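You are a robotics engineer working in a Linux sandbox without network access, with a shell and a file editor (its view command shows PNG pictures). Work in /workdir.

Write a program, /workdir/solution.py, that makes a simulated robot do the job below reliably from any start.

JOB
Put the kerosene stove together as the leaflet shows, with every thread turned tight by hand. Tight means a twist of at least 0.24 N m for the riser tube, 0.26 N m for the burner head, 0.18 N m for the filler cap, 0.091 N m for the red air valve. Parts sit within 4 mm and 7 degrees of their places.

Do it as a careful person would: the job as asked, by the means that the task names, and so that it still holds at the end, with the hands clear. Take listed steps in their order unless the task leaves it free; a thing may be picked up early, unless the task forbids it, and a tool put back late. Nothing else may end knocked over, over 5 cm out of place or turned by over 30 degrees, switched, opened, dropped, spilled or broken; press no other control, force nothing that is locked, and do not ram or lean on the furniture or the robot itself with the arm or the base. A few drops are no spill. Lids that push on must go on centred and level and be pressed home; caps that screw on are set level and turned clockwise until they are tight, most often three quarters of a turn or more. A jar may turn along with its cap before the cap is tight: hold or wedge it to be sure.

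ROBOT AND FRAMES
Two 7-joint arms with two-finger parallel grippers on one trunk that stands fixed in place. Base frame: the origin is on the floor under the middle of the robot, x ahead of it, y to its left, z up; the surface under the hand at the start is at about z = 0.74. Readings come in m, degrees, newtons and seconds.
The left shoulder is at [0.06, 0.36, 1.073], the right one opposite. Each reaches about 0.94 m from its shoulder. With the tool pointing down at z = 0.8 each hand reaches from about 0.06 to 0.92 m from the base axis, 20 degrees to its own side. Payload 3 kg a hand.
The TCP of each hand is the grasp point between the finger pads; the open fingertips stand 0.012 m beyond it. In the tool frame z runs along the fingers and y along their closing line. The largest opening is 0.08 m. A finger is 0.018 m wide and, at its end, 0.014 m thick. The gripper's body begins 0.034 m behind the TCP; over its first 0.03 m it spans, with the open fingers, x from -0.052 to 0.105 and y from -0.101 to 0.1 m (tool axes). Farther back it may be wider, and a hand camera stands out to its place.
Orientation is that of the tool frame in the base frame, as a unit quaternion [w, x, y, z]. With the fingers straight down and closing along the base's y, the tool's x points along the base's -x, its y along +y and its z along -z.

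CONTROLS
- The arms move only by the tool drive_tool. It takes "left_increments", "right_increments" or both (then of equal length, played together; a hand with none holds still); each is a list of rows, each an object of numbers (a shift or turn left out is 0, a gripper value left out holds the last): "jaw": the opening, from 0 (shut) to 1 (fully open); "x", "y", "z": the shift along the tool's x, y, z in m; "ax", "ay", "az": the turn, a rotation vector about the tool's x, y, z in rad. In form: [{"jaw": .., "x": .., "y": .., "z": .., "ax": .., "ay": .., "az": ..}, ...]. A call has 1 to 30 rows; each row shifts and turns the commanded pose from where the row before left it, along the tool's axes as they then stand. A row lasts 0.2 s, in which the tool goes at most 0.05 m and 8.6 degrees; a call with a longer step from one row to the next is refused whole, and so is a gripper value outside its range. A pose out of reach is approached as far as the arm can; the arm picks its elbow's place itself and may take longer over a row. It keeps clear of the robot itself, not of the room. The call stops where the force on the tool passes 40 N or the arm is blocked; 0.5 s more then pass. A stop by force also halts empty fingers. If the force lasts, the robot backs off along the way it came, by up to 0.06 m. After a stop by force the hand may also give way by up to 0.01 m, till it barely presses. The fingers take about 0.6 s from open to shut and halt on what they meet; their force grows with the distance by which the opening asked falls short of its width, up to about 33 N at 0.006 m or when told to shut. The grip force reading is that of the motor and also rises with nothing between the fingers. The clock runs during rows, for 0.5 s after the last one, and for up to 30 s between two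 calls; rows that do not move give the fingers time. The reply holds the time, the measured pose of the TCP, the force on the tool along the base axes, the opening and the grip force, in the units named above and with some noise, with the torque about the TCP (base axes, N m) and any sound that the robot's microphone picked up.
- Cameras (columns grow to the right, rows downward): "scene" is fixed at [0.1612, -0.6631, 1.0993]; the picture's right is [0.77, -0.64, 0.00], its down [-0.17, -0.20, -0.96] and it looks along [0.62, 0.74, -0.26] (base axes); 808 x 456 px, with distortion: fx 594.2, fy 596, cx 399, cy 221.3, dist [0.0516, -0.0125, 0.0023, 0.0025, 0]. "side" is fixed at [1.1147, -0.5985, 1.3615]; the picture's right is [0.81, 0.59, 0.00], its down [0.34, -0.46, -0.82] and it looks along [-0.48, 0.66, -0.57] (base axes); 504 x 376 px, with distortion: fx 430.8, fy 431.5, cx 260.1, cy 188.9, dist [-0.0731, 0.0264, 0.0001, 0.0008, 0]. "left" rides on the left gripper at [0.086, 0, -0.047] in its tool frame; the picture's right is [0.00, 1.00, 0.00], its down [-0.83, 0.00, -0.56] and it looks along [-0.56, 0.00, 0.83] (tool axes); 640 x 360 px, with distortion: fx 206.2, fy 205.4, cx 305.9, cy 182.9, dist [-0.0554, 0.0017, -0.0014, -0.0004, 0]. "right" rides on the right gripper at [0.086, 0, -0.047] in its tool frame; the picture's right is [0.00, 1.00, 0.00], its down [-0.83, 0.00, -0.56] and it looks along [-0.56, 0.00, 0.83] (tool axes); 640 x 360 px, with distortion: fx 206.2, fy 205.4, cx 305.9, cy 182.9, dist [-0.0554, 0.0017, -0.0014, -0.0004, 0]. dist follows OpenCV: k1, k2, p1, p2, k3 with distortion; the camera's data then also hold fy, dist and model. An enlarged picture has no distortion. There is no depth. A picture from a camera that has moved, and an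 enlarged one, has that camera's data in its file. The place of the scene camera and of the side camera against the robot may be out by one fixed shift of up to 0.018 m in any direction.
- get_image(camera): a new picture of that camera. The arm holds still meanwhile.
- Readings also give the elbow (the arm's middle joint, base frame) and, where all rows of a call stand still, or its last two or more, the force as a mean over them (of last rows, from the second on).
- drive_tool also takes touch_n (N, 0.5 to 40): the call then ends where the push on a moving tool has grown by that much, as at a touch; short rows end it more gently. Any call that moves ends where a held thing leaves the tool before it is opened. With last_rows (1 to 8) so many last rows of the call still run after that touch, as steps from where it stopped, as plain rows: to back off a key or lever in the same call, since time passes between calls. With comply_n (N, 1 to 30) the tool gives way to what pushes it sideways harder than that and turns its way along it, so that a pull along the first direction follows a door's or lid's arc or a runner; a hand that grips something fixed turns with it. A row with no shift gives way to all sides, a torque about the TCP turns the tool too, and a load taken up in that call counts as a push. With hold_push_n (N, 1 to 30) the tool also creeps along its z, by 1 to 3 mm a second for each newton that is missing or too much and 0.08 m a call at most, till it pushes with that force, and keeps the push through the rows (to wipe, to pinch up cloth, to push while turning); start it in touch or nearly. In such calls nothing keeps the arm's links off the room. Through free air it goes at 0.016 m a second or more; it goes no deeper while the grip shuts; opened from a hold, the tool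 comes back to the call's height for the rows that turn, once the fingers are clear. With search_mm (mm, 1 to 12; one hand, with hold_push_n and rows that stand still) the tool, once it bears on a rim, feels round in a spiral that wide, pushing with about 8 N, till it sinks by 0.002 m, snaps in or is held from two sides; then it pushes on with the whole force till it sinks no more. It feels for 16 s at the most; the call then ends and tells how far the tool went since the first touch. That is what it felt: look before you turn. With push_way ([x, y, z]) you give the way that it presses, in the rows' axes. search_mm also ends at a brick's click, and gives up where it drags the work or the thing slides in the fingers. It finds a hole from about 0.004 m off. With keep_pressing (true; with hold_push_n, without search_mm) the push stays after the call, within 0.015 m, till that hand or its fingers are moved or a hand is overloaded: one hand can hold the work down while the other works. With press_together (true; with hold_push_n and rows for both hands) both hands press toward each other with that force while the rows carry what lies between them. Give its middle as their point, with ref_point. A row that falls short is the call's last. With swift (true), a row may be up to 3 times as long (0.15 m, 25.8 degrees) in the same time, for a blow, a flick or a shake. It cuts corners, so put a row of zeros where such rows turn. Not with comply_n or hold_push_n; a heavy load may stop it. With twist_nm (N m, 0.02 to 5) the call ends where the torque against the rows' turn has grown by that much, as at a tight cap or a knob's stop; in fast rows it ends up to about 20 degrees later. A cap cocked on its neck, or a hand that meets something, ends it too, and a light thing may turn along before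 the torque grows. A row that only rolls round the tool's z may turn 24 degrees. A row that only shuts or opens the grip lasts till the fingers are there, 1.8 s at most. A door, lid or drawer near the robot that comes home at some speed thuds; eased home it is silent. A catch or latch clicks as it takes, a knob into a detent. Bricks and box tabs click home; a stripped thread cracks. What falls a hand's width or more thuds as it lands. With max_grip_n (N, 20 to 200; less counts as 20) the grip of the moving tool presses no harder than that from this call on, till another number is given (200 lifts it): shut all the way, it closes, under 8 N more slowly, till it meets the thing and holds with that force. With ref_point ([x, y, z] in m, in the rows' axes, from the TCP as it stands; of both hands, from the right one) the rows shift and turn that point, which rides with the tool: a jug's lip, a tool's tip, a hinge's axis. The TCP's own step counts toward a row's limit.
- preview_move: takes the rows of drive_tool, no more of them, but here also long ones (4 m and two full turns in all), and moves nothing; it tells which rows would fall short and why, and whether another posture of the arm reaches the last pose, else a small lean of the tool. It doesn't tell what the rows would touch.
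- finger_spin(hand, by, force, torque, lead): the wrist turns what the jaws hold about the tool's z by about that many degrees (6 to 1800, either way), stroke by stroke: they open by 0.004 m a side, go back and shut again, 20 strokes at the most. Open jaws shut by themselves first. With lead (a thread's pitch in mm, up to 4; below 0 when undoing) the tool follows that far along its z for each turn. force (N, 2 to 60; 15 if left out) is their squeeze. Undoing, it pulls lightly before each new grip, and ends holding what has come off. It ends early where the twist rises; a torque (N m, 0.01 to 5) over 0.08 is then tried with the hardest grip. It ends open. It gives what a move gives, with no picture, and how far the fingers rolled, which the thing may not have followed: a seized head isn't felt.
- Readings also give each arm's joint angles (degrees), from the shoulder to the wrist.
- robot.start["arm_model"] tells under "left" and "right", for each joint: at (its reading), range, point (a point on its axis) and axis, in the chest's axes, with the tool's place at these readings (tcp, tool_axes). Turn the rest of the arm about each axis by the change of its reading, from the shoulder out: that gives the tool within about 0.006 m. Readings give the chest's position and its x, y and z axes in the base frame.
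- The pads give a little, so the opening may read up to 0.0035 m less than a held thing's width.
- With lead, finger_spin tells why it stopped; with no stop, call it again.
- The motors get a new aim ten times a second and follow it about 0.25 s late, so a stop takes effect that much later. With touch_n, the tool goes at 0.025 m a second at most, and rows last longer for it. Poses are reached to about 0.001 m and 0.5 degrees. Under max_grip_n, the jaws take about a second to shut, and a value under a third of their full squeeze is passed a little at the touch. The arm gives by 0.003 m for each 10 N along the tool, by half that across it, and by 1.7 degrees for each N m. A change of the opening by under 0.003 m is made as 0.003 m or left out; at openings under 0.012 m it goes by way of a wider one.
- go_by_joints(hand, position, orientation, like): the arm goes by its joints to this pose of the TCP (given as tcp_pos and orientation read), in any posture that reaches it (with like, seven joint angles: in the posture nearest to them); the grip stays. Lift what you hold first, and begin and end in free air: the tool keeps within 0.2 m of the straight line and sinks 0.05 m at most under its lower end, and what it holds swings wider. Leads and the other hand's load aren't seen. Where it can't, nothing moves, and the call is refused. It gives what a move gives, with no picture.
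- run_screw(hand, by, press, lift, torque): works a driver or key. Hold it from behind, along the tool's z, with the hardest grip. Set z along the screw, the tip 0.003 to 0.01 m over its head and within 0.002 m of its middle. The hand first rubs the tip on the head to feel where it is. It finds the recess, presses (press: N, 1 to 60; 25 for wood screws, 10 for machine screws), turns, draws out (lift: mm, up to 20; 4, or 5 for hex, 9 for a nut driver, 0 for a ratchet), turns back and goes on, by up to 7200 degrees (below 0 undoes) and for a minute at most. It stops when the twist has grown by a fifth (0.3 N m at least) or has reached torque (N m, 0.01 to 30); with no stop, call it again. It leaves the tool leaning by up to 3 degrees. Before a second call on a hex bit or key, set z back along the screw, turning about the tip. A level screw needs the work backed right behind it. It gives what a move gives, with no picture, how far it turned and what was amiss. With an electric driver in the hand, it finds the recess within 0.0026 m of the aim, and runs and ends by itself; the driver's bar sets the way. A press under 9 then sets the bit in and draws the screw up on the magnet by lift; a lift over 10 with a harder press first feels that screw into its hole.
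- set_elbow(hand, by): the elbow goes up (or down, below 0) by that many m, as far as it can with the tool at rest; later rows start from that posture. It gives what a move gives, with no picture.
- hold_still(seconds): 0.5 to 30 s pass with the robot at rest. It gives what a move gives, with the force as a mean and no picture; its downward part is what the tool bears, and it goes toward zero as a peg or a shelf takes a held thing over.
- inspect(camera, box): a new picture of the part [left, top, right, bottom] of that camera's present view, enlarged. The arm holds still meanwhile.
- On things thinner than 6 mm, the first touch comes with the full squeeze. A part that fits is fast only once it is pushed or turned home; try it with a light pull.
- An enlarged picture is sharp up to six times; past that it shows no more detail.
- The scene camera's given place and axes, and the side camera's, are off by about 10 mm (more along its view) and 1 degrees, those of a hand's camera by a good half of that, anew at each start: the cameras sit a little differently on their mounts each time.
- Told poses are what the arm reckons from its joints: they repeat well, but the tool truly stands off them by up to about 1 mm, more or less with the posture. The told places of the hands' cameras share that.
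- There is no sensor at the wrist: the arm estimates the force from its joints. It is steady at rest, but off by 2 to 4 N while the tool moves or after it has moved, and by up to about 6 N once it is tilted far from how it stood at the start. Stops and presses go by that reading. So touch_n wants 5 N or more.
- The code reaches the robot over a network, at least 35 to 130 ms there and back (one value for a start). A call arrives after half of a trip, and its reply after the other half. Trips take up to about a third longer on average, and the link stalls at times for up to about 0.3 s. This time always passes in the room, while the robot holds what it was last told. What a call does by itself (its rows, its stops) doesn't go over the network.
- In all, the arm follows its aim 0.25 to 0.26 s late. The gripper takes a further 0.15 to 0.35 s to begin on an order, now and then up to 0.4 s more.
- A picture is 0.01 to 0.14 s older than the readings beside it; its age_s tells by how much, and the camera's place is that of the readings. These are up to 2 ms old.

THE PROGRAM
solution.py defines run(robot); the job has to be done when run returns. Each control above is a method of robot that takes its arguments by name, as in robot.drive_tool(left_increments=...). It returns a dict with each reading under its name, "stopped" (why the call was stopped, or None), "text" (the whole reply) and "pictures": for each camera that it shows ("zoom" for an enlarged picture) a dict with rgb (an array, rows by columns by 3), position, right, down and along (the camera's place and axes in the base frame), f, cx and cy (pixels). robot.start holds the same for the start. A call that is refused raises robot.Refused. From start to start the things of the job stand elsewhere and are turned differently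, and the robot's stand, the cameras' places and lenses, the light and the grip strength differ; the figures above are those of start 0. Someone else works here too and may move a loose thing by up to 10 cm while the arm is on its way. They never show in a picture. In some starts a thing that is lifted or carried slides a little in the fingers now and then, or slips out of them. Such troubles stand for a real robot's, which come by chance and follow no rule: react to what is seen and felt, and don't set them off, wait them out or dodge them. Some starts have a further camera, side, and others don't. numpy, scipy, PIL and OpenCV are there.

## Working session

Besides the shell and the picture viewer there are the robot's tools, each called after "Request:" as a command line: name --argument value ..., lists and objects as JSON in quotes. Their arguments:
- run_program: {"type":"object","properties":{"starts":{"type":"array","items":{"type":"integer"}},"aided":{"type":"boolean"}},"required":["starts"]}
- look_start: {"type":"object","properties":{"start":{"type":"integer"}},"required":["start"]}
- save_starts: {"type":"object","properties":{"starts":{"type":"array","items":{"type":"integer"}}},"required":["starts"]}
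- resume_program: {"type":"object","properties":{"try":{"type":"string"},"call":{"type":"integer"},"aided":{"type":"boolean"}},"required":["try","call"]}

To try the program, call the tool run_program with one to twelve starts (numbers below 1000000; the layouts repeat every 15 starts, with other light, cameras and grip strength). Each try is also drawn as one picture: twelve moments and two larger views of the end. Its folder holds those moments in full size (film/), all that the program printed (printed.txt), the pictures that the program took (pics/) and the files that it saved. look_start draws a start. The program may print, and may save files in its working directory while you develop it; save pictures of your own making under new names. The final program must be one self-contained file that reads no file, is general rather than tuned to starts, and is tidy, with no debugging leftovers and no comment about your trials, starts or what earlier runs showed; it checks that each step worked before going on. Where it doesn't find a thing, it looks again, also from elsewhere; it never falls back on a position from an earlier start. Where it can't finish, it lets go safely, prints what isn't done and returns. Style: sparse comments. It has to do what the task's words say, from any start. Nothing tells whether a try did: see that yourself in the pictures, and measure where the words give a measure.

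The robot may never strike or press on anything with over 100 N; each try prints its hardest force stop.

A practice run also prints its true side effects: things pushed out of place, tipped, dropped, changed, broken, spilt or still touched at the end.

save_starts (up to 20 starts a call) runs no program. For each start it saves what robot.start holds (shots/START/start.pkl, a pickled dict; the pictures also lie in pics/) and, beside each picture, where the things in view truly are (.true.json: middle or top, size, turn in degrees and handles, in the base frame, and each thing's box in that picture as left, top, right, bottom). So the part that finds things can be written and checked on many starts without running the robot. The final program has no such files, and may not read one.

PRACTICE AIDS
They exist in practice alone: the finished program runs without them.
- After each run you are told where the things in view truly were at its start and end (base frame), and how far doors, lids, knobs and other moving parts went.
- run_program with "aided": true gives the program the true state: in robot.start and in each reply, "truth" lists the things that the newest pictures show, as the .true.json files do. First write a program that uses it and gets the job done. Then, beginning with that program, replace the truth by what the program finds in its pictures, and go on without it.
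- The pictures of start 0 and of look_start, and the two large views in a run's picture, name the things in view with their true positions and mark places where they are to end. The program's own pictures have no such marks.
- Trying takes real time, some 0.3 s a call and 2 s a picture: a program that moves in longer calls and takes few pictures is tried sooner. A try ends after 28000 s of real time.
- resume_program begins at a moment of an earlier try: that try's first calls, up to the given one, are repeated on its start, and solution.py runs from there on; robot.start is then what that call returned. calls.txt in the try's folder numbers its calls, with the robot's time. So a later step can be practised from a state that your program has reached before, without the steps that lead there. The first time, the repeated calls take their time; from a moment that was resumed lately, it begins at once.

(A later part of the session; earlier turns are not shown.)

```bash
cd /workdir && ls && wc -l src/* && cat tools/final.sh && cat tools/build.sh
```

```text
bak
dev
pics
runs
shots
solution.py
src
start0
tools
view
   284 src/a_geom.py
    97 src/b_models.py
   353 src/c_vision.py
    99 src/e_kin.py
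   163 src/f_arm.py
   290 src/g_world.py
   256 src/h_plan.py
   393 src/i_cell.py
   307 src/j_order.py
   287 src/k_job.py
  2529 total
#!/bin/bash
cd /workdir; cat src/*.py | grep -v '#D$' > solution.py; python3 -m py_compile solution.py && rm -rf __pycache__ && wc -l solution.py; grep -n "dbg\|probe" solution.py
#!/bin/bash
# build.sh [dev files...]
cd /workdir; cat src/*.py "$@" > solution.py; python3 -m py_compile solution.py && rm -rf __pycache__ && wc -l solution.py
```

```bash
cd /workdir && cat src/g_world.py
```

```text
# ---------------------------------------------------------------- what is on the table

LIKELY, SURE = 1.15, 1.45  # how well a picture has to match a thing


def leaning(T):
    """The poses that a leg may have with its foot in a hole of the block."""
    return [pose(T[:3, 3], rot(w)) for w in grid([7.6 * DEG, 7.6 * DEG, 0], 1.5 * DEG)]


def sparse(model, count=40):
    return model.cloud[::len(model.cloud) // count + 1]


def round_patch(radius):
    points = grid([radius, radius, 0], 0.01)
    return points[norm(points) < radius]


def all_round(low, high, width):
    return tuple((low, high, width, a, 0, 0) for a in range(0, 180, 15))


class Thing:
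    """`grips`: the stretches of its axis where the pads may hold it, as (from, to, width) in mm and, for a thing
    that is not round, the turn of the grip in degrees and its x and y."""

    def __init__(self, name, model, *grips, topples=True):
        self.name, self.model, self.grips = name, model, grips
        self.rests = sorted(model.rests, key=lambda T: -T[2, 2]) if topples else [EYE]
        self.local = None  # its pose in the room or, where it has one, on its base
        self.base = None
        self.certainty = 0.0
        self.dropped = False  # it may lean or lie on something
        self.failures = collections.Counter()  # by hand and kind of grasp
        self.mirages = []  # places where it seemed to be and was not

    @property
    def T(self):
        if self.base is None:
            return self.local
        return None if self.base.T is None else self.base.T @ self.local

    @T.setter
    def T(self, T):
        self.local = T if self.base is None else inv(self.base.T) @ T

    @property
    def fitted(self):
        return self.base is not None and self.base.model is TANK

    def attach(self, base):
        T, self.base = self.T, base
        self.T = T

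    def doubts(self, arm, grasps):
        return np.array([0.6 * self.failures[arm.side, g.kind] for g in grasps])

    def rolled(self, poses):
        """The valve rolls on its hub until a wing dips to the table. Its pose is kept as if the wings were level."""
        rolls = (0, -8, 8, -16, 16, -23, 23) if self.model is VALVE else (0,)
        return [T @ spin(a * DEG) for T in poses for a in rolls]

    def at_rest(self, T):
        """The pose with the roll taken out that a lying thing may have about its axis."""
        if abs(T[2, 2]) > 0.5:
            return T
        return T @ spin(wrap(heading(T[2, :2]) - np.pi / 2, np.pi))

    def lookalikes(self):
        """Poses on the table for which the present one may have been mistaken."""
        axis, radius = self.T[:3, 2], self.model.radius
        if abs(axis[2]) > 0.9:
            return [pose([*self.middle[:2], TABLE]) @ rest for rest in self.rests if rest[2, 2] * axis[2] < -0.9]
        slides = grid([0.7 * radius, 0, 0], 0.012)[:, :1] * axis * [1, 1, 0]
        return self.rolled([shifted(turned(self.T, EZ * a, self.middle), slide) for a in (0, np.pi) for slide in slides])

    @property
    def sunk(self):
        return TABLE - apply(self.T, self.model.cloud)[:, 2].min()

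    @property
    def middle(self):
        return apply(self.T, self.model.centre)

    @property
    def upright(self):
        return self.T[2, 2] > np.cos(12 * DEG)


class World:
    def __init__(self):
        self.tank = Thing('tank', TANK, *all_round(78.8, 88.8, 28), topples=False)
        self.handle = None  # the part, screwed tight, by which the tank is held once its boss is covered
        self.strainer = Thing('strainer', STRAINER, (14, 23, 21), (0, 14, 14.1))
        self.filler_cap = Thing('filler cap', FILLER_CAP, (0, 22.5, 32.7))
        self.valve = Thing('air valve', VALVE, (0, 9, 11.6, 0, 0, 0), (8.8, 13, 27.7, 90, 0, 0))
        self.valve.rests = self.valve.rests[:3:2]  # it doesn't stay on the edge of a wing
        self.plunger = Thing('plunger', PLUNGER, (52.2, 61.8, 18.9), (32, 40.1, 24))
        self.riser = Thing('riser tube', RISER, (0.7, 26.2, 25.8))
        self.cup = Thing('spirit cup', SPIRIT_CUP, (0, 12, 50.2))
        self.burner = Thing('burner head', BURNER, (33, 42.5, 47.1), (30, 33, 58.2), (44, 48.5, 31))
        self.inner_cap = Thing('inner flame cap', INNER_CAP, (0, 13.6, 21))
        self.outer_cap = Thing('outer flame cap', OUTER_CAP, (0, 25.4, 39.4))
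        self.guard = Thing('wind guard', WIND_GUARD, (0, 33.3, 57.4))
        self.guard.rests = self.guard.rests[:2]  # it looks the same upside down
        self.legs = [Thing(f'leg {k + 1}', LEG, (70, 146, 9.2), (50, 105, 9.2), (15, 55, 9.2)) for k in range(3)]
        self.ring = Thing('pan ring', PAN_RING, *((0, 9.6, 41.6, a, 0, 57.3) for a in (0, 120, 240)),
                          *((0, 9.6, 18.8, a, 0, 69.1) for a in range(30, 390, 60)))
        self.block = Thing('block', BLOCK, *((6, 26.5, 60, 0, x, 0) for x in (35, 60, 85, 110)), topples=False)
        self.leaflet = Thing('leaflet', LEAFLET, topples=False)
        self.things = [self.leaflet, self.block, self.tank, self.strainer, self.filler_cap, self.valve, self.plunger, self.riser,
                       self.cup, self.burner, self.inner_cap, self.outer_cap, self.guard, *self.legs, self.ring]
        for leg, slot in zip(self.legs, SLOTS):
            leg.base, leg.local, leg.rests = self.block, slot, leg.rests[1:]  # it doesn't stand by itself
        self.top = np.zeros((0, 2))  # outline of the table's top, as far as it has been seen
        self.leaflet_views, self.leaflet_votes = [], 0.0
        self.haunts = {}  # for the tank or the block, while it is lost: a lid over all places where it may be

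    def hold_tank_by(self, part):
        (low, high, width), z = part.grips[0], part.local[2, 3] / MM
        self.handle, self.tank.grips = part, all_round(z + low, z + high, width)

    def known(self, *skip):
        return [t for t in self.things if t.T is not None and t not in skip]

    def missing(self):
        return [t for t in self.things if t.local is None]

    def doubtful(self):
        return [t for t in self.things[1:] if t.local is None or not t.base and t.certainty < SURE]

    def solids(self, *skip):
        return [(t.model, t.T) for t in self.known(*skip)]

    def cloud(self, *skip):
        lids = [lid for thing, lid in self.haunts.items() if thing.T is None]
        return np.concatenate([np.zeros((0, 3)), *lids] + [apply(T, model.cloud) for model, T in self.solids(*skip)])

    def stove(self, *skip):
        """The tank and the parts on it as one model."""
        parts = [t for t in self.things if t.fitted and t not in skip]
        return Model(*TANK.solids, *(s.moved(t.local) for t in parts for s in t.model.solids), folds=1) if parts else TANK

    def group(self, *things):
        """The things with all that stands on them."""
        return [t for t in self.things if t in things or t.base in things]

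    def inset(self, points):
        """How far the points are inside the table's edges."""
        planes = ConvexHull(self.top).equations
        return -(np.asarray(points)[..., :2] @ planes[:, :2].T + planes[:, 2]).max(-1)

    def forget(self, thing):
        if thing in (self.tank, self.block) and thing.T is not None:
            top = max(apply(t.T, t.model.corners)[:, 2].max() for t in self.group(thing))
            self.haunts[thing] = round_patch(thing.model.radius + 0.1) + [*thing.middle[:2], top]
        thing.base = thing.local = None

    def refute(self, thing):
        """Forgets a thing that is not where it seemed to be."""
        thing.mirages.append(thing.middle)
        self.forget(thing)

    def table_in(self, view):
        """Masks of a whole picture: the bare table, and all within its outline."""
        table = view.likeness('table') > 0.25
        _, labels, stats, _ = cv2.connectedComponentsWithStats(cv2.erode(np.uint8(table), np.ones((3, 3), np.uint8)))
        sure = np.isin(labels, 1 + np.flatnonzero(stats[1:, cv2.CC_STAT_AREA] > 2500))
        if not sure.any():
            return table, sure
        rim = cv2.convexHull(np.int32(np.argwhere(sure)[:, ::-1]))[:, 0]
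        seen = view.on_level(rim, TABLE)[:, :2]
        self.top = np.r_[self.top, seen[norm(seen - view.eye[:2]) < 0.7]]
        return table, cv2.fillConvexPoly(np.zeros(table.shape, np.uint8), rim, 1) > 0

    def find_leaflet(self, view):
        """Adds the picture to the evidence for where the leaflet leans: paper on the board, table at its foot."""
        table, area = self.table_in(view)
        free = ~grown(covered(view, view.blinds), 3)
        paper = (view.likeness('paper') * area - 1.5 * table) * free
        board = np.array([(s * 0.19, y, s * 0.265) for s in (0.02, 0.06, 0.12, 0.2, 0.3, 0.45) for y in np.linspace(-0.2, 0.2, 11)])
        foot = board[:11] * EY - 0.008 * EX
        places, yaws = grid([0.12, 0.4, 0], 0.01) + [1.0, 0, TABLE], np.arange(-33, 34, 3) * DEG
        self.leaflet_views.append(view)
        self.leaflet_votes += np.array([lookup(view, paper, apply(spin(a), board) + places[:, None]).sum(1)
                                        + 2 * lookup(view, table * free, apply(spin(a), foot) + places[:, None]).sum(1) for a in yaws])
        a, p = np.unravel_index(self.leaflet_votes.argmax(), self.leaflet_votes.shape)
        if self.leaflet_votes[a, p] > 28:
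            slack = [0.01, 0.01, 1e-4, 1e-4, 1e-4, 0.04]
            self.leaflet.T = refine(self.leaflet_views, LEAFLET, pose(places[p]) @ spin(yaws[a]), slack, widths=(4, 3, 2, 1.3))[0]
        dbg('leaflet', self.leaflet_votes[a, p], places[p], yaws[a] / DEG, self.leaflet.T is not None and (self.leaflet.T[:3, 3] / MM, heading(self.leaflet.T[:3, 0]) / DEG))  #D

    def explore(self, view, thing, guesses, reach):
        """The pose in which the thing, resting on the table or on others, best fits the picture; and how well."""
        model, others, cloud = thing.model, self.solids(thing), self.cloud(thing, self.leaflet)
        tree, relief = cKDTree(cloud), Relief(cloud)

        def afloat(T):
            points = apply(T, sparse(model, 150))
            over_others = max(tree.query(points)[0].min() - 4 * MM, relief.gaps(EYE[None], points, [0])[0, 0], 0)
            return min(points[:, 2].min() - TABLE, over_others)

        T, edges = explore(view, model, guesses, reach, others, lambda T: abs(afloat(T)))
        share, colours = colour_fit(view, model, T, others)
        twin = any(t.model is model and norm(t.middle - apply(T, model.centre)) < 0.02 for t in self.known(thing))
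        twin = twin or within(apply(T, model.cloud), others).mean() > 0.2
        dbg('explore', thing.name, round(edges, 2), np.round([share, colours], 2), round(afloat(T) / MM), twin, apply(T, model.centre) / MM, T[:3, 2], TRUTH(thing), view=(view, [(model, T)], others))  #D
        if share < 0.45 or colours < 0.4 or abs(afloat(T)) > 0.012 or twin:
            return T, 0.0
        sight = unit(apply(T, model.centre) - view.eye)  # the distance is what the picture tells least well
        return shifted(T, sight * afloat(T) / max(-sight[2], 0.5)), edges

    def blobs(self, view):
        """Patches of a whole picture that are neither table nor a known thing, largest first."""
        table, area = self.table_in(view)
        strange = area & ~table & ~grown(covered(view, self.solids() + view.blinds, 2), 4)
        count, labels = cv2.connectedComponents(cv2.morphologyEx(np.uint8(strange), cv2.MORPH_OPEN, np.ones((3, 3), np.uint8)))
        out = []
        for k in range(1, count):
            points = view.on_level(np.argwhere(labels == k)[:, ::-1], TABLE + 0.01)
            middle = np.median(points, 0)
            size = len(points) * view.pixel_size(middle) ** 2
            if size > 70 * MM ** 2 and norm(middle - view.eye) < 0.62:
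                out.append((size, points))
        return [points for _, points in sorted(out, key=lambda b: -b[0])]

    def recognise(self, view, blob, things):
        """Which of the things the blob is: a list of (certainty, thing, pose), best first."""
        others = self.solids()
        known = covered(view, others + view.blinds, 4) > 0
        near = np.zeros(known.shape, np.uint8)
        for pixel in np.round(view.project(blob[::len(blob) // 3000 + 1])).astype(int):
            cv2.circle(near, tuple(map(int, pixel)), int(5 * MM / view.pixel_size(blob.mean(0))) + 2, 1, -1)
        odd = (1 - view.likeness('table')) * near * ~known
        gains = {p: view.likeness(p) * odd for p in PAINTS}
        total = max(odd.sum(), 1.0)
        models = {thing: self.stove() if thing is self.tank else thing.model for thing in things}
        rough = [(*self.match_colours(view, blob, model, rest, gains, known), thing, model) for thing, model in models.items()
                 if max(gains[s.paint].sum() for s in model.solids) > 0.15 * total for rest in thing.rests]
        rough.sort(key=lambda r: -r[0])
        out = []
        for gain, guesses, thing, model in rough[:6]:
            if gain > max(0.45 * rough[0][0], 0):
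                reach, tilt = max(4 * MM, 0.07 * model.radius), (0.05 if thing is self.tank else 0.015)
                slack = [reach, reach, 1.5 * MM, tilt, tilt, 0.15]
                T, edges = locate([view], model, thing.rolled(guesses), [reach, reach, 0], slack, others)
                if thing is self.tank:
                    T, edges = best_third(view, model, T, slack, others)
                share, colours = colour_fit(view, model, T, others)
                points, _, area = sample(view, model, T)
                explains = min(lookup(view, odd, points).sum() * area / total, 1.0)
                if edges > 0.25 and colours > 0.4 and share > 0.45:
                    out.append((edges + 0.5 * colours + 0.7 * explains + 0.06 * (T[2, 2] > 0.9), thing, thing.at_rest(T)))
        return sorted(out, key=lambda r: -r[0])

    @staticmethod
    def match_colours(view, blob, model, rest, gains, known):
        """Slides the model over the blob at all turns. Returns the best gain and the poses that come near it."""
        period = 2 * np.pi if abs(rest[2, 2]) < 0.99 else 2 * np.pi / model.folds if model.folds else 0
        rest = shifted(rest, -apply(rest, model.centre) * [1, 1, 0])
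        spread = view.on_level(view.project(blob), TABLE + apply(rest, model.centre)[2])
        low, high = np.percentile(spread, [1, 99], axis=0)
        step = max(model.radius / 3.5, norm(high - low) / 25)
        found = []
        for yaw in np.arange(0, period, 12 * DEG) if period else [0.0]:
            T = pose([*(low + high)[:2] / 2, TABLE]) @ spin(yaw) @ rest
            points, paints, area = sample(view, model, T, 120)
            best, gain = np.zeros(3), 0.0
            for shifts in grid([*((high - low)[:2] / 2 + step), 0], step), grid([step, step, 0], step / 3.01):
                moved = points + (best + shifts)[:, None]
                scores = sum(lookup(view, gains[p], moved[:, paints == p]).sum(1) for p in set(paints))
                scores = area * (scores - 0.35 * (~lookup(view, known, moved, True)).sum(1))
                best, gain = best + shifts[scores.argmax()], scores.max()
            found.append((gain, shifted(T, best)))
        best = max(gain for gain, _ in found)
        finer = np.arange(-5, 6, 2) * DEG if model.radius > 0.06 and period else [0.0]
        return best, [turned(T, EZ * a, apply(T, model.centre)) for gain, T in found if gain >= best - 0.2 * abs(best) for a in finer]

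    def learn(self, view, blob):
        """Names the blob if it can. A better match takes a name over from a worse one."""
        loose = [t for t in self.things[1:] if not t.base and (t.T is None or t not in (self.tank, self.block, *self.legs))]
        for certainty, thing, T in self.recognise(view, blob, loose)[:1]:
            mirage = any(norm(apply(T, thing.model.centre) - place) < 0.025 for place in thing.mirages)
            if certainty > max(LIKELY if thing.T is None else thing.certainty, SURE * mirage):
                thing.T, thing.certainty = T, certainty
                return thing
        return None
```

```bash
cd /workdir && cat src/i_cell.py
```

```text
# ---------------------------------------------------------------- looking, taking and carrying

LOOKOUTS = [  # hand, place of the tool, yaw and pitch in degrees
    ('left', (0.70, 0.40, 1.09), 0, -10), ('left', (0.68, 0.13, 1.09), 0, -10),
    ('right', (0.68, -0.13, 1.09), 0, -10), ('right', (0.70, -0.40, 1.09), 0, -10),
    ('right', (0.80, -0.28, 1.06), 90, -10), ('right', (0.74, -0.06, 1.07), 180, -20), ('right', (0.58, -0.25, 1.0), 0, -10),
    ('right', (0.72, -0.55, 1.04), 0, 0), ('right', (0.72, -0.05, 1.06), 60, 0),
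    ('left', (0.80, 0.28, 1.06), -90, -10), ('left', (0.74, 0.06, 1.07), 180, -20), ('left', (0.58, 0.25, 1.0), 0, -10),
    ('left', (0.72, 0.58, 1.04), 0, 0), ('left', (0.72, 0.05, 1.06), -60, 0),
]


class Cell:
    """Both arms and the table. One arm works at a time, the other one waits beside the robot."""

    def __init__(self, robot):
        self.world = World()
        readings = dict(robot.start)
        self.arms = {side: Arm(robot, readings, side) for side in ('left', 'right')}
        self.out = set(self.arms.values())
        self.arm = self.arms['left']
        self.unseen = set()  # things that were looked for from everywhere in vain
        self.held = None  # the thing in the working hand
        self.grasp, self.grip, self.width = None, EYE, 0.0  # the planned grasp, the thing's pose in the tool, the opening

    def use(self, arm):
        for other in self.out - {arm}:
            self.arm = other
            self.park()
        self.arm = arm
        self.out.add(arm)

    def park(self):
        goal = pose([0.36, 0.55 * np.sign(self.arm.chain.shoulder[1]), 1.08], aimed(0))
        self.travel(self.arm.chain.solve([goal])[0][0])
        self.out.discard(self.arm)

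    def travel(self, q):
        arm = self.arm
        load = apply(self.grip, self.held.model.cloud) if self.held else np.zeros((1, 3))
        for stop in route(arm, q, Relief(self.world.cloud(self.held)), load):
            end = arm.chain.forward(stop[None])[0][0]
            if end[2, 3] < arm.T[2, 3] - 0.015:
                self.sink(end)
            start = arm.q
            count = int(np.ceil(np.abs((stop - start) * [1, 1, 1, 1, 1, 1, 0.25]).max() / (40 * DEG) - 0.005))
            postures = np.linspace(start, stop, count + 1)[1:]
            for posture, T in zip(postures, arm.chain.forward(postures)[0]):
                if self.held:
                    self.check(arm.trace(posture))
                    dbg('traced', (arm.q - posture) / DEG, (arm.T - T)[:3, 3] / MM)  #D
                if not self.held or np.abs(arm.q - posture).max() > 3 * DEG or norm((arm.T - T)[:3, 3]) > 4 * MM:
                    self.check(arm.go(T, posture))

    def sink(self, goal):
        """Goes down slowly enough to stop at a touch."""
        stopped = self.arm.move(goal, 0.01, touch_n=12)
        if stopped and 'force' in stopped:
            self.arm.move(shifted(self.arm.T, EZ * 0.04), 0.01)
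            self.check(stopped)
        self.check(None)

    def reach(self, goal, near):
        """Travels to the pose or, at the end of the arm's reach, nearly there; in a posture like `near`."""
        inward = unit((self.arm.chain.shoulder - goal[:3, 3]) * [1, 1, 0])
        q, ok = self.arm.chain.follow(np.array([shifted(goal, inward * d * MM) for d in (0, 4, 8, 15)]), np.tile(near, (4, 1)))
        if not ok.any():
            raise Mishap('a pose is out of reach')
        self.travel(q[ok.argmax()])

    def loosened(self):
        return self.held and self.arm.opening < self.width - min(4 * MM, self.width / 2)

    def check(self, stopped):
        thing = self.held
        if self.loosened():
            self.arm.drive(pause(4))
            self.width = self.arm.opening
            dbg('slipped', thing.name, self.width / MM)  #D
            if self.width > 1.2 * MM:
                raise Slip(f'the {thing.name} has turned in the fingers')
            self.held, thing.dropped = None, True
            self.world.forget(thing)
            raise Slip(f'the {thing.name} slipped out of the fingers')
        if stopped:
            raise Bump(f'the arm was stopped: {stopped}')

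    def move(self, goal, length=0.03, **options):
        self.check(self.arm.move(goal, length, **options))

    def picture(self, points=None, margin=0.0):
        self.arm.rest()
        view = self.arm.picture(points, margin)
        self.check(None)
        if self.held:
            self.held.T = view.tool @ self.grip
        return view

    def portrait(self, thing, margin=6 * MM):
        return self.picture(apply(thing.T, thing.model.corners), margin)

    def glance(self):
        """Takes a whole picture, forgets what is no longer where it was and names what is new."""
        world, view = self.world, self.picture()
        if world.leaflet.T is None or len(world.leaflet_views) < 4:
            world.find_leaflet(view)
        table = 1 - grown(view.likeness('table') < 0.3, 1)
        for thing in world.known(self.held, world.leaflet, *world.legs):
            if not thing.base and norm(thing.middle - view.eye) < 0.42:
                points = sample(view, thing.model, thing.T, 100)[0]
                seen = view.inside(view.project(points)) & ~hidden(points, view.eye, world.solids(thing) + view.blinds)
                bare = 0.75 if thing.model.radius < 0.05 else 0.25
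                if seen.sum() > max(0.5 * len(seen), 10) and lookup(view, table, points[seen]).mean() > bare:
                    dbg('gone', thing.name, view=(view, [(thing.model, thing.T)], []))  #D
                    world.refute(thing)
        self.find_legs()
        tried = []
        while world.doubtful() and len(tried) < 25:
            blob = next((b for b in world.blobs(view) if all(norm(b.mean(0) - p) > 6 * MM for p in tried)), None)
            if blob is None:
                break
            tried.append(blob.mean(0))
            thing = world.learn(self.picture(blob, 0.015 + 0.15 * norm(np.ptp(blob, axis=0))), blob)
            dbg('blob', blob.mean(0)[:2] / MM, len(blob), thing and (thing.name, round(thing.certainty, 2), thing.middle / MM, round(np.arccos(thing.T[2, 2]) / DEG)))  #D
            if thing in world.legs:  # the blob may be only a piece of it
                self.measure(thing, self.portrait(thing, 0.06))
            elif thing and thing.T[2, 2] < -0.9:
                self.measure(thing, self.portrait(thing, 0.015))
        return view

    def find_legs(self):
        """Looks for missing legs in their holes in the block."""
        world = self.world
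        for leg, slot in zip(world.legs, SLOTS):
            if leg.local is None and world.block.T is not None and self.arm.sees(world.block.middle):
                leg.base, leg.local = world.block, slot
                if not self.measure(leg, self.portrait(leg, 0.02), 0.35):
                    world.forget(leg)

    def tour(self, lookouts):
        """Takes a hand to one lookout after another, as long as it is asked to."""
        for side, place, yaw, pitch in lookouts:
            arm = self.arms[side]
            q, ok = arm.chain.solve([pose(place, aimed(yaw * DEG, pitch * DEG))])
            if ok[0] and (arm is self.arm or not self.held):
                self.use(arm)
                self.travel(q[0])
                if not self.held and arm.opening < 0.07:
                    arm.jaw(FULL_OPENING)
                yield self.glance()

    def nearest_lookouts(self):
        return sorted(LOOKOUTS, key=lambda lookout: lookout[0] != self.arm.side)

    def survey(self, wanted, at_least=0):
        """Looks at the table from one place after another until all is found. Only the wanted things have to be."""
        found = lambda: all(t.T is not None for t in wanted) and self.unseen.issuperset(self.world.missing())
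        if not at_least and found():
            return
        for k, _ in enumerate(self.tour(LOOKOUTS if at_least else self.nearest_lookouts()), 1):
            if k >= at_least and found():
                return
        for thing in self.world.missing():
            if thing not in (*self.unseen, *self.world.things[:3]) and not self.held:
                self.hunt(thing)
        self.unseen = set(self.world.missing())
        for thing in wanted:
            if thing.T is None:
                raise Mishap(f'the {thing.name} is not to be seen')

    def hunt(self, part):
        """Looks for a part that may lean or lie on something: by the stove, by the block and at what is unexplained."""
        world, part.dropped = self.world, True
        for whole in self.tour(self.nearest_lookouts()):
            places = [np.concatenate([apply(t.T, t.model.corners) for t in world.group(big)])
                      for big in (world.tank, world.block) if big.T is not None]
            places += [b for b in world.blobs(whole) if any(norm(b.mean(0) - a.chain.shoulder) < 1 for a in self.arms.values())][:3]
            for points in places:
                if part.T is None and self.arm.sees(points.mean(0)):
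                    view = self.picture(points, 0.01 + 0.6 * part.model.radius)
                    T, edges = world.explore(view, part, tumbled(view, part.model, points[:, 2].max()), view.size / 2)
                    if edges > 0.33:
                        part.T = T
                        with contextlib.suppress(Mishap):
                            self.look_at(apply(T, part.model.corners), part)
                        if not self.measure(part, self.portrait(part, 0.015), 0.33):
                            world.forget(part)
                        break
            if part.T is not None:
                return

    def look_at(self, points, *skip):
        """Takes an empty hand to where its camera has a clear view of the points."""
        relief, others = Relief(self.world.cloud()), self.world.solids(*skip)
        tools = np.array([pose(points.mean(0) + EZ * height - bearing(a) * back, aimed(a))
                          for height, back in ((0.09, 0), (0.14, 0), (0.21, 0), (0.16, 0.17)) for a in TURNS])
        costs = [3 * hidden(points, apply(T, MOUNT[:3, 3]), others).mean() + 5 * np.abs(T[:3, 3] - points.mean(0)).sum() for T in tools]
        costs += np.where(relief.hand_gap(tools, FULL_OPENING, 3) > 0, 0, np.inf) + 0.5 * (tools[:, :3, 0] @ self.arm.T[:3, 0] > 0.7)
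        options = []
        for arm in self.arms.values():
            q, ok = arm.chain.solve(tools)
            total = np.where(ok & (relief.forearm_gap(arm.chain.forearm(q)) > 0), costs + arm.chain.strain(q), np.inf)
            options.append(Transfer(total.min() + 0.3 * (arm is not self.arm), arm, pick=q[total.argmin()]))
        best = cheapest(options)
        if not best:
            raise Mishap('there is no place to look from')
        self.use(best.arm)
        self.travel(best.pick)
        self.arm.jaw(FULL_OPENING)

    def measure(self, thing, view, least=0.22):
        """Fits a thing that stands by itself to a close picture. False if it is not there."""
        others, model = self.world.solids(thing), thing.model
        tilt = 0.02 if thing in (self.world.tank, *self.world.legs) else 0.004 if thing.upright else 0.015
        guesses = [turned(thing.T, EZ * a * DEG, thing.middle) for a in ((0, -3, 3) if model.folds or not thing.upright else (0,))]
        guesses = leaning(thing.T) if thing.base is self.world.block else thing.rolled(guesses)
        slack = [6 * MM, 6 * MM, 1 * MM, tilt, tilt, 0.1]
        T, edges = locate([view], model, guesses, [7 * MM, 7 * MM, 0], slack, others)
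        fits = [(T, edges)]
        if thing.dropped and not thing.base:
            fits.append(self.world.explore(view, thing, [thing.T], [0.012 / view.pixel_size(thing.middle)] * 2))
        if (thing.dropped or not thing.upright) and not thing.base and thing.lookalikes():
            fits.append(locate([view], model, thing.lookalikes(), [0.012, 0.012, 0], slack, others))
        evidence = [edges * np.sqrt(len(outline(view, model, T, others)[0])) for T, edges in fits]
        len(fits) > 1 and dbg('rivals', [round(e, 2) for _, e in fits], np.array(evidence))  #D
        T, edges = fits[np.argmax(np.r_[1.12 * evidence[0], evidence[1:]])]
        colours = colour_fit(view, model, T, others)[1]
        dbg('measure', thing.name, round(edges, 2), round(colours, 2), (apply(T, model.centre) - thing.middle) / MM, T[:3, 3] / MM, view=(view, [(model, T)], others))  #D
        if edges < least or colours < (0.3 if edges < 0.55 else 0.15):
            return False
        thing.T = spun_like(T, thing.T) if not model.folds or model is VALVE and abs(T[2, 2]) < 0.5 else T
        thing.certainty = max(thing.certainty, edges + 0.5 * colours + 0.6)
        return True

    def look_again(self, thing):
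        if not self.measure(thing, self.portrait(thing, 10 * MM + 0.4 * thing.model.radius * thing.dropped)):
            base = thing.base
            self.world.refute(thing)
            self.world.forget(base or thing)
            raise Mishap(f'the {thing.name} is not where it should be')

    def take(self, thing, transfer):
        """Looks at the thing from close by and grips it."""
        arm, grasp, world = transfer.arm, transfer.grasp, self.world
        dbg('take', thing.name, arm.side, round(transfer.cost, 2), 'pitch', round(grasp.pitch / DEG), grasp.G[:3, 3] / MM, 'lean', round(np.arccos(-(transfer.source @ grasp.G)[2, 2]) / DEG), round(np.arccos(-(transfer.goal @ grasp.G)[2, 2]) / DEG), 'goal', transfer.goal[:3, 3] / MM, round(np.arccos(transfer.goal[2, 2]) / DEG))  #D
        self.use(arm)
        self.unseen.discard(thing)
        thing.T = transfer.source
        goal = thing.T @ grasp.G
        self.reach(shifted(goal, backing(goal) * STAND_OFF), transfer.pick)
        arm.jaw(ajar(grasp.width))
        before = {t: t.middle for t in world.known()}
        self.glance()
        if any(t.T is None or norm(t.middle - p) > 0.012 for t, p in before.items()):
            raise Mishap('something on the table has moved')
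        self.look_again(thing)
        if norm(thing.middle - before[thing]) > 0.02 or angle_between(thing.T[:3, 2], transfer.source[:3, 2]) > 20 * DEG:
            raise Mishap(f'the {thing.name} lies otherwise than it seemed to')
        goal = thing.T @ grasp.G
        thing.failures[arm.side, grasp.kind] += 1
        self.close_on(thing, grasp, shifted(goal, EZ * max(-over_table(goal, arm.opening), 0)))
        thing.failures[arm.side, grasp.kind] -= 1
        thing.attach(None)
        self.held, self.grasp, self.width = thing, grasp, arm.opening
        self.grip = inv(arm.T) @ thing.T
        self.grip = shifted(self.grip, -EY * (self.grip @ grasp.G @ lift(PAD_MIDDLE))[1, 3])

    def close_on(self, thing, grasp, goal):
        arm, near = self.arm, shifted(goal, backing(goal) * 0.028)
        self.move(near, 0.02)
        arm.settle(near, 0.8 * MM)
        arm.move(goal, 4 * MM, touch_n=7)
        dbg('at grasp', (arm.T - goal)[:3, 3] / MM, arm.read('ft_force'))  #D
        if norm((arm.T - goal)[:3, 3]) > 3 * MM:
            arm.move(shifted(goal, backing(goal) * STAND_OFF))
            raise Mishap(f'the fingers met something beside the {thing.name}')
        arm.settle(goal, 0.6 * MM)
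        if thing.model is VALVE and over_table(goal, arm.opening) < 4 * MM:
            self.feel_table()
        arm.jaw(0)
        dbg('gripped', round(arm.opening / MM, 1), round(grasp.width / MM, 1), arm.read('grip_force'), arm.read('ft_force'))  #D
        if not -4 * MM < arm.opening - grasp.width < 2.5 * MM:
            self.let_go(grasp.width)
            raise Mishap(f'the grip on the {thing.name} failed')

    def feel_table(self):
        """Brings the fingertips down to just over the table."""
        arm = self.arm
        arm.move(shifted(arm.T, -EZ * (over_table(arm.T, arm.opening) + 4.5 * MM)), 0.5 * MM, touch_n=5)
        arm.drive(pause(2))
        dbg('table', round(over_table(arm.T, arm.opening) / MM + 1, 1), arm.read('ft_force'))  #D

    def withdraw(self, way):
        """Draws the held thing away from where it stood; lets go of it if it is caught there."""
        arm = self.arm
        self.move(shifted(arm.T, unit(way) * 2 * MM))
        stopped = arm.move(shifted(arm.T, way), 5 * MM, touch_n=11)
        self.check(None)
        if stopped and 'force' in stopped:
            thing = self.held
            arm.move(shifted(arm.T, -way), 2 * MM, touch_n=11)
            self.let_go(self.grasp.width)
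            self.world.forget(thing)
            raise Mishap(f'the {thing.name} is caught')

    def pick_up(self, thing, transfer):
        """Takes a part and lifts it the freest way."""
        in_block = thing.base is self.world.block
        self.take(thing, transfer)
        if in_block:  # a leaning leg would jam and take the block along
            self.move(turned(self.arm.T, swing(thing.T[:3, 2], EZ), apply(thing.T, 0.01 * EZ)), 5 * MM)
        ways = [EZ] + [unit(EZ + bearing(a) * out) for out in (0.5, 1) for a in TURNS[::3]] * thing.dropped
        tree, points = cKDTree(self.world.cloud(thing)), apply(thing.T, thing.model.cloud)
        room = lambda way: sum(min(tree.query(points + way * d)[0].min(), 8 * MM) for d in (0.01, 0.02, 0.03, 0.04))
        self.withdraw(0.04 * max(ways, key=room))

    def let_go(self, width, way=None):
        arm = self.arm
        if self.held:
            self.held.T, self.held = arm.T @ self.grip, None
        arm.jaw(min(width + 4 * MM, FULL_OPENING))
        arm.jaw(ajar(width))
        arm.move(shifted(arm.T, (backing(arm.T) if way is None else way) * STAND_OFF), 0.015)

    def measure_grip(self):
        """Fits the held thing to a picture: it may have slid in the fingers."""
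        thing, model = self.held, self.held.model
        thing.T = self.arm.T @ self.grip
        views = [self.portrait(thing, 8 * MM)]
        if model is LEG:
            views.append(self.picture(apply(thing.T, [0 * EZ, 0.02 * EZ]), 0.015))
        others, tool = self.world.solids(thing), views[0].tool
        slack, pads = [2 * MM, 0.5 * MM, 2 * MM, 0.01, 0.03, 0.01], apply(tool, EZ * PAD_MIDDLE)
        if model is VALVE:  # too small to tell its distance by its size
            T, edges = locate(views, model, thing.rolled([thing.T]), [3 * MM, 0, 0], [*slack[:2], 0.06 * MM, *slack[3:]], others, tool[:3, :3])
        else:
            T, edges = locate(views, model, [thing.T], [2 * MM, 0, 2 * MM], slack, others, tool[:3, :3])
        swung = [turned(thing.T, tool[:3, 1] * a, pads) for a in np.arange(-8, 9) * min(4 * DEG, 2.5 * MM / model.radius)]
        far, far_edges = locate(views, model, thing.rolled(swung), [9 * MM, 0, 9 * MM], slack, others, tool[:3, :3])
        near_edges = edges  #D
        if far_edges > edges + 0.06:
            T, edges = far, far_edges
        if edges < 0.3:
            view = self.picture([pads], norm(apply(thing.T, model.corners) - pads).max())
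            swung = [turned(thing.T, tool[:3, 1] * a, pads) for a in np.arange(-120, 121, 3) * DEG]
            far, far_edges = explore(view, model, swung, [0.012 / view.pixel_size(pads)] * 2, others)
            dbg('swung?', round(edges, 2), round(far_edges, 2), view=(view, [(model, far)], others))  #D
            T, edges = (far, far_edges) if far_edges > max(edges + 0.1, 0.35) else (T, edges)
        T = spun_like(T, thing.T) if model is VALVE else T
        grip = inv(tool) @ T
        dbg('in hand', thing.name, round(near_edges, 2), round(far_edges, 2), (grip - self.grip)[:3, 3] / MM, rotvec(grip[:3, :3] @ self.grip[:3, :3].T) / DEG, view=(views[0], [(model, T)], others))  #D
        if edges < 0.2:
            raise Mishap(f'the {thing.name} is not to be made out in the hand')
        thing.T, self.grip = T, grip

    def set_down(self, goal, near):
        """Carries the held thing to a pose on the table and leaves it there."""
        arm, thing = self.arm, self.held
        self.reach(shifted(goal @ inv(self.grip), EZ * 0.03), near)
        with contextlib.suppress(Mishap):
            self.measure_grip()
        self.check(None)
        goal = goal @ inv(self.grip)
        lowest = min(apply(goal @ self.grip, thing.model.cloud)[:, 2].min() - TABLE, over_table(goal, ajar(self.width)))
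        self.move(shifted(goal, EZ * (5 * MM - lowest)), 0.01)
        arm.move(shifted(goal, EZ * (-1.5 * MM - lowest)), 1.5 * MM, touch_n=5)
        dbg('set down', round((arm.T - goal)[2, 3] / MM + lowest / MM, 1), arm.read('ft_force'))  #D
        self.let_go(self.grasp.width)
        rest = min(thing.rests, key=lambda T: abs(np.arccos(T[2, 2]) - np.arccos(thing.T[2, 2])))
        up = unit(thing.T[2, :3] * [1, 1, 0] if abs(rest[2, 2]) < 0.99 else EX) * norm(rest[2, :2]) + EZ * rest[2, 2]
        T = turned(thing.T, swing(thing.T[:3, :3] @ up, EZ), thing.T[:3, 3])
        thing.T = pose([*T[:2, 3], TABLE + rest[2, 3]], T[:3, :3])
        self.look_again(thing)

    def drag(self, thing, transfer):
        """Moves the tank or the block just over the table's top."""
        arm, clearance = transfer.arm, (3 if thing is self.world.tank else 1) * MM
        self.take(thing, transfer)
        try:
            for up in [shifted(arm.T, EZ * (clearance + thing.sunk))] * 3:
                self.move(up, 2 * MM, wait=2)
            dbg('lifted', (arm.T - up)[2, 3] / MM, arm.read('ft_force'))  #D
            goal = transfer.goal @ inv(self.grip)
            self.move(shifted(goal, EZ * clearance), 5 * MM, turn=2 * DEG, touch_n=18)
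            dbg('dragged', (arm.T - goal)[:3, 3] / MM, arm.read('ft_force'))  #D
        finally:
            if self.held:
                arm.move(shifted(arm.T, -EZ * (clearance + 3 * MM)), 1.5 * MM, touch_n=12)
                self.let_go(transfer.grasp.width)
                thing.T = levelled(thing.T)
        self.look_again(thing)
```

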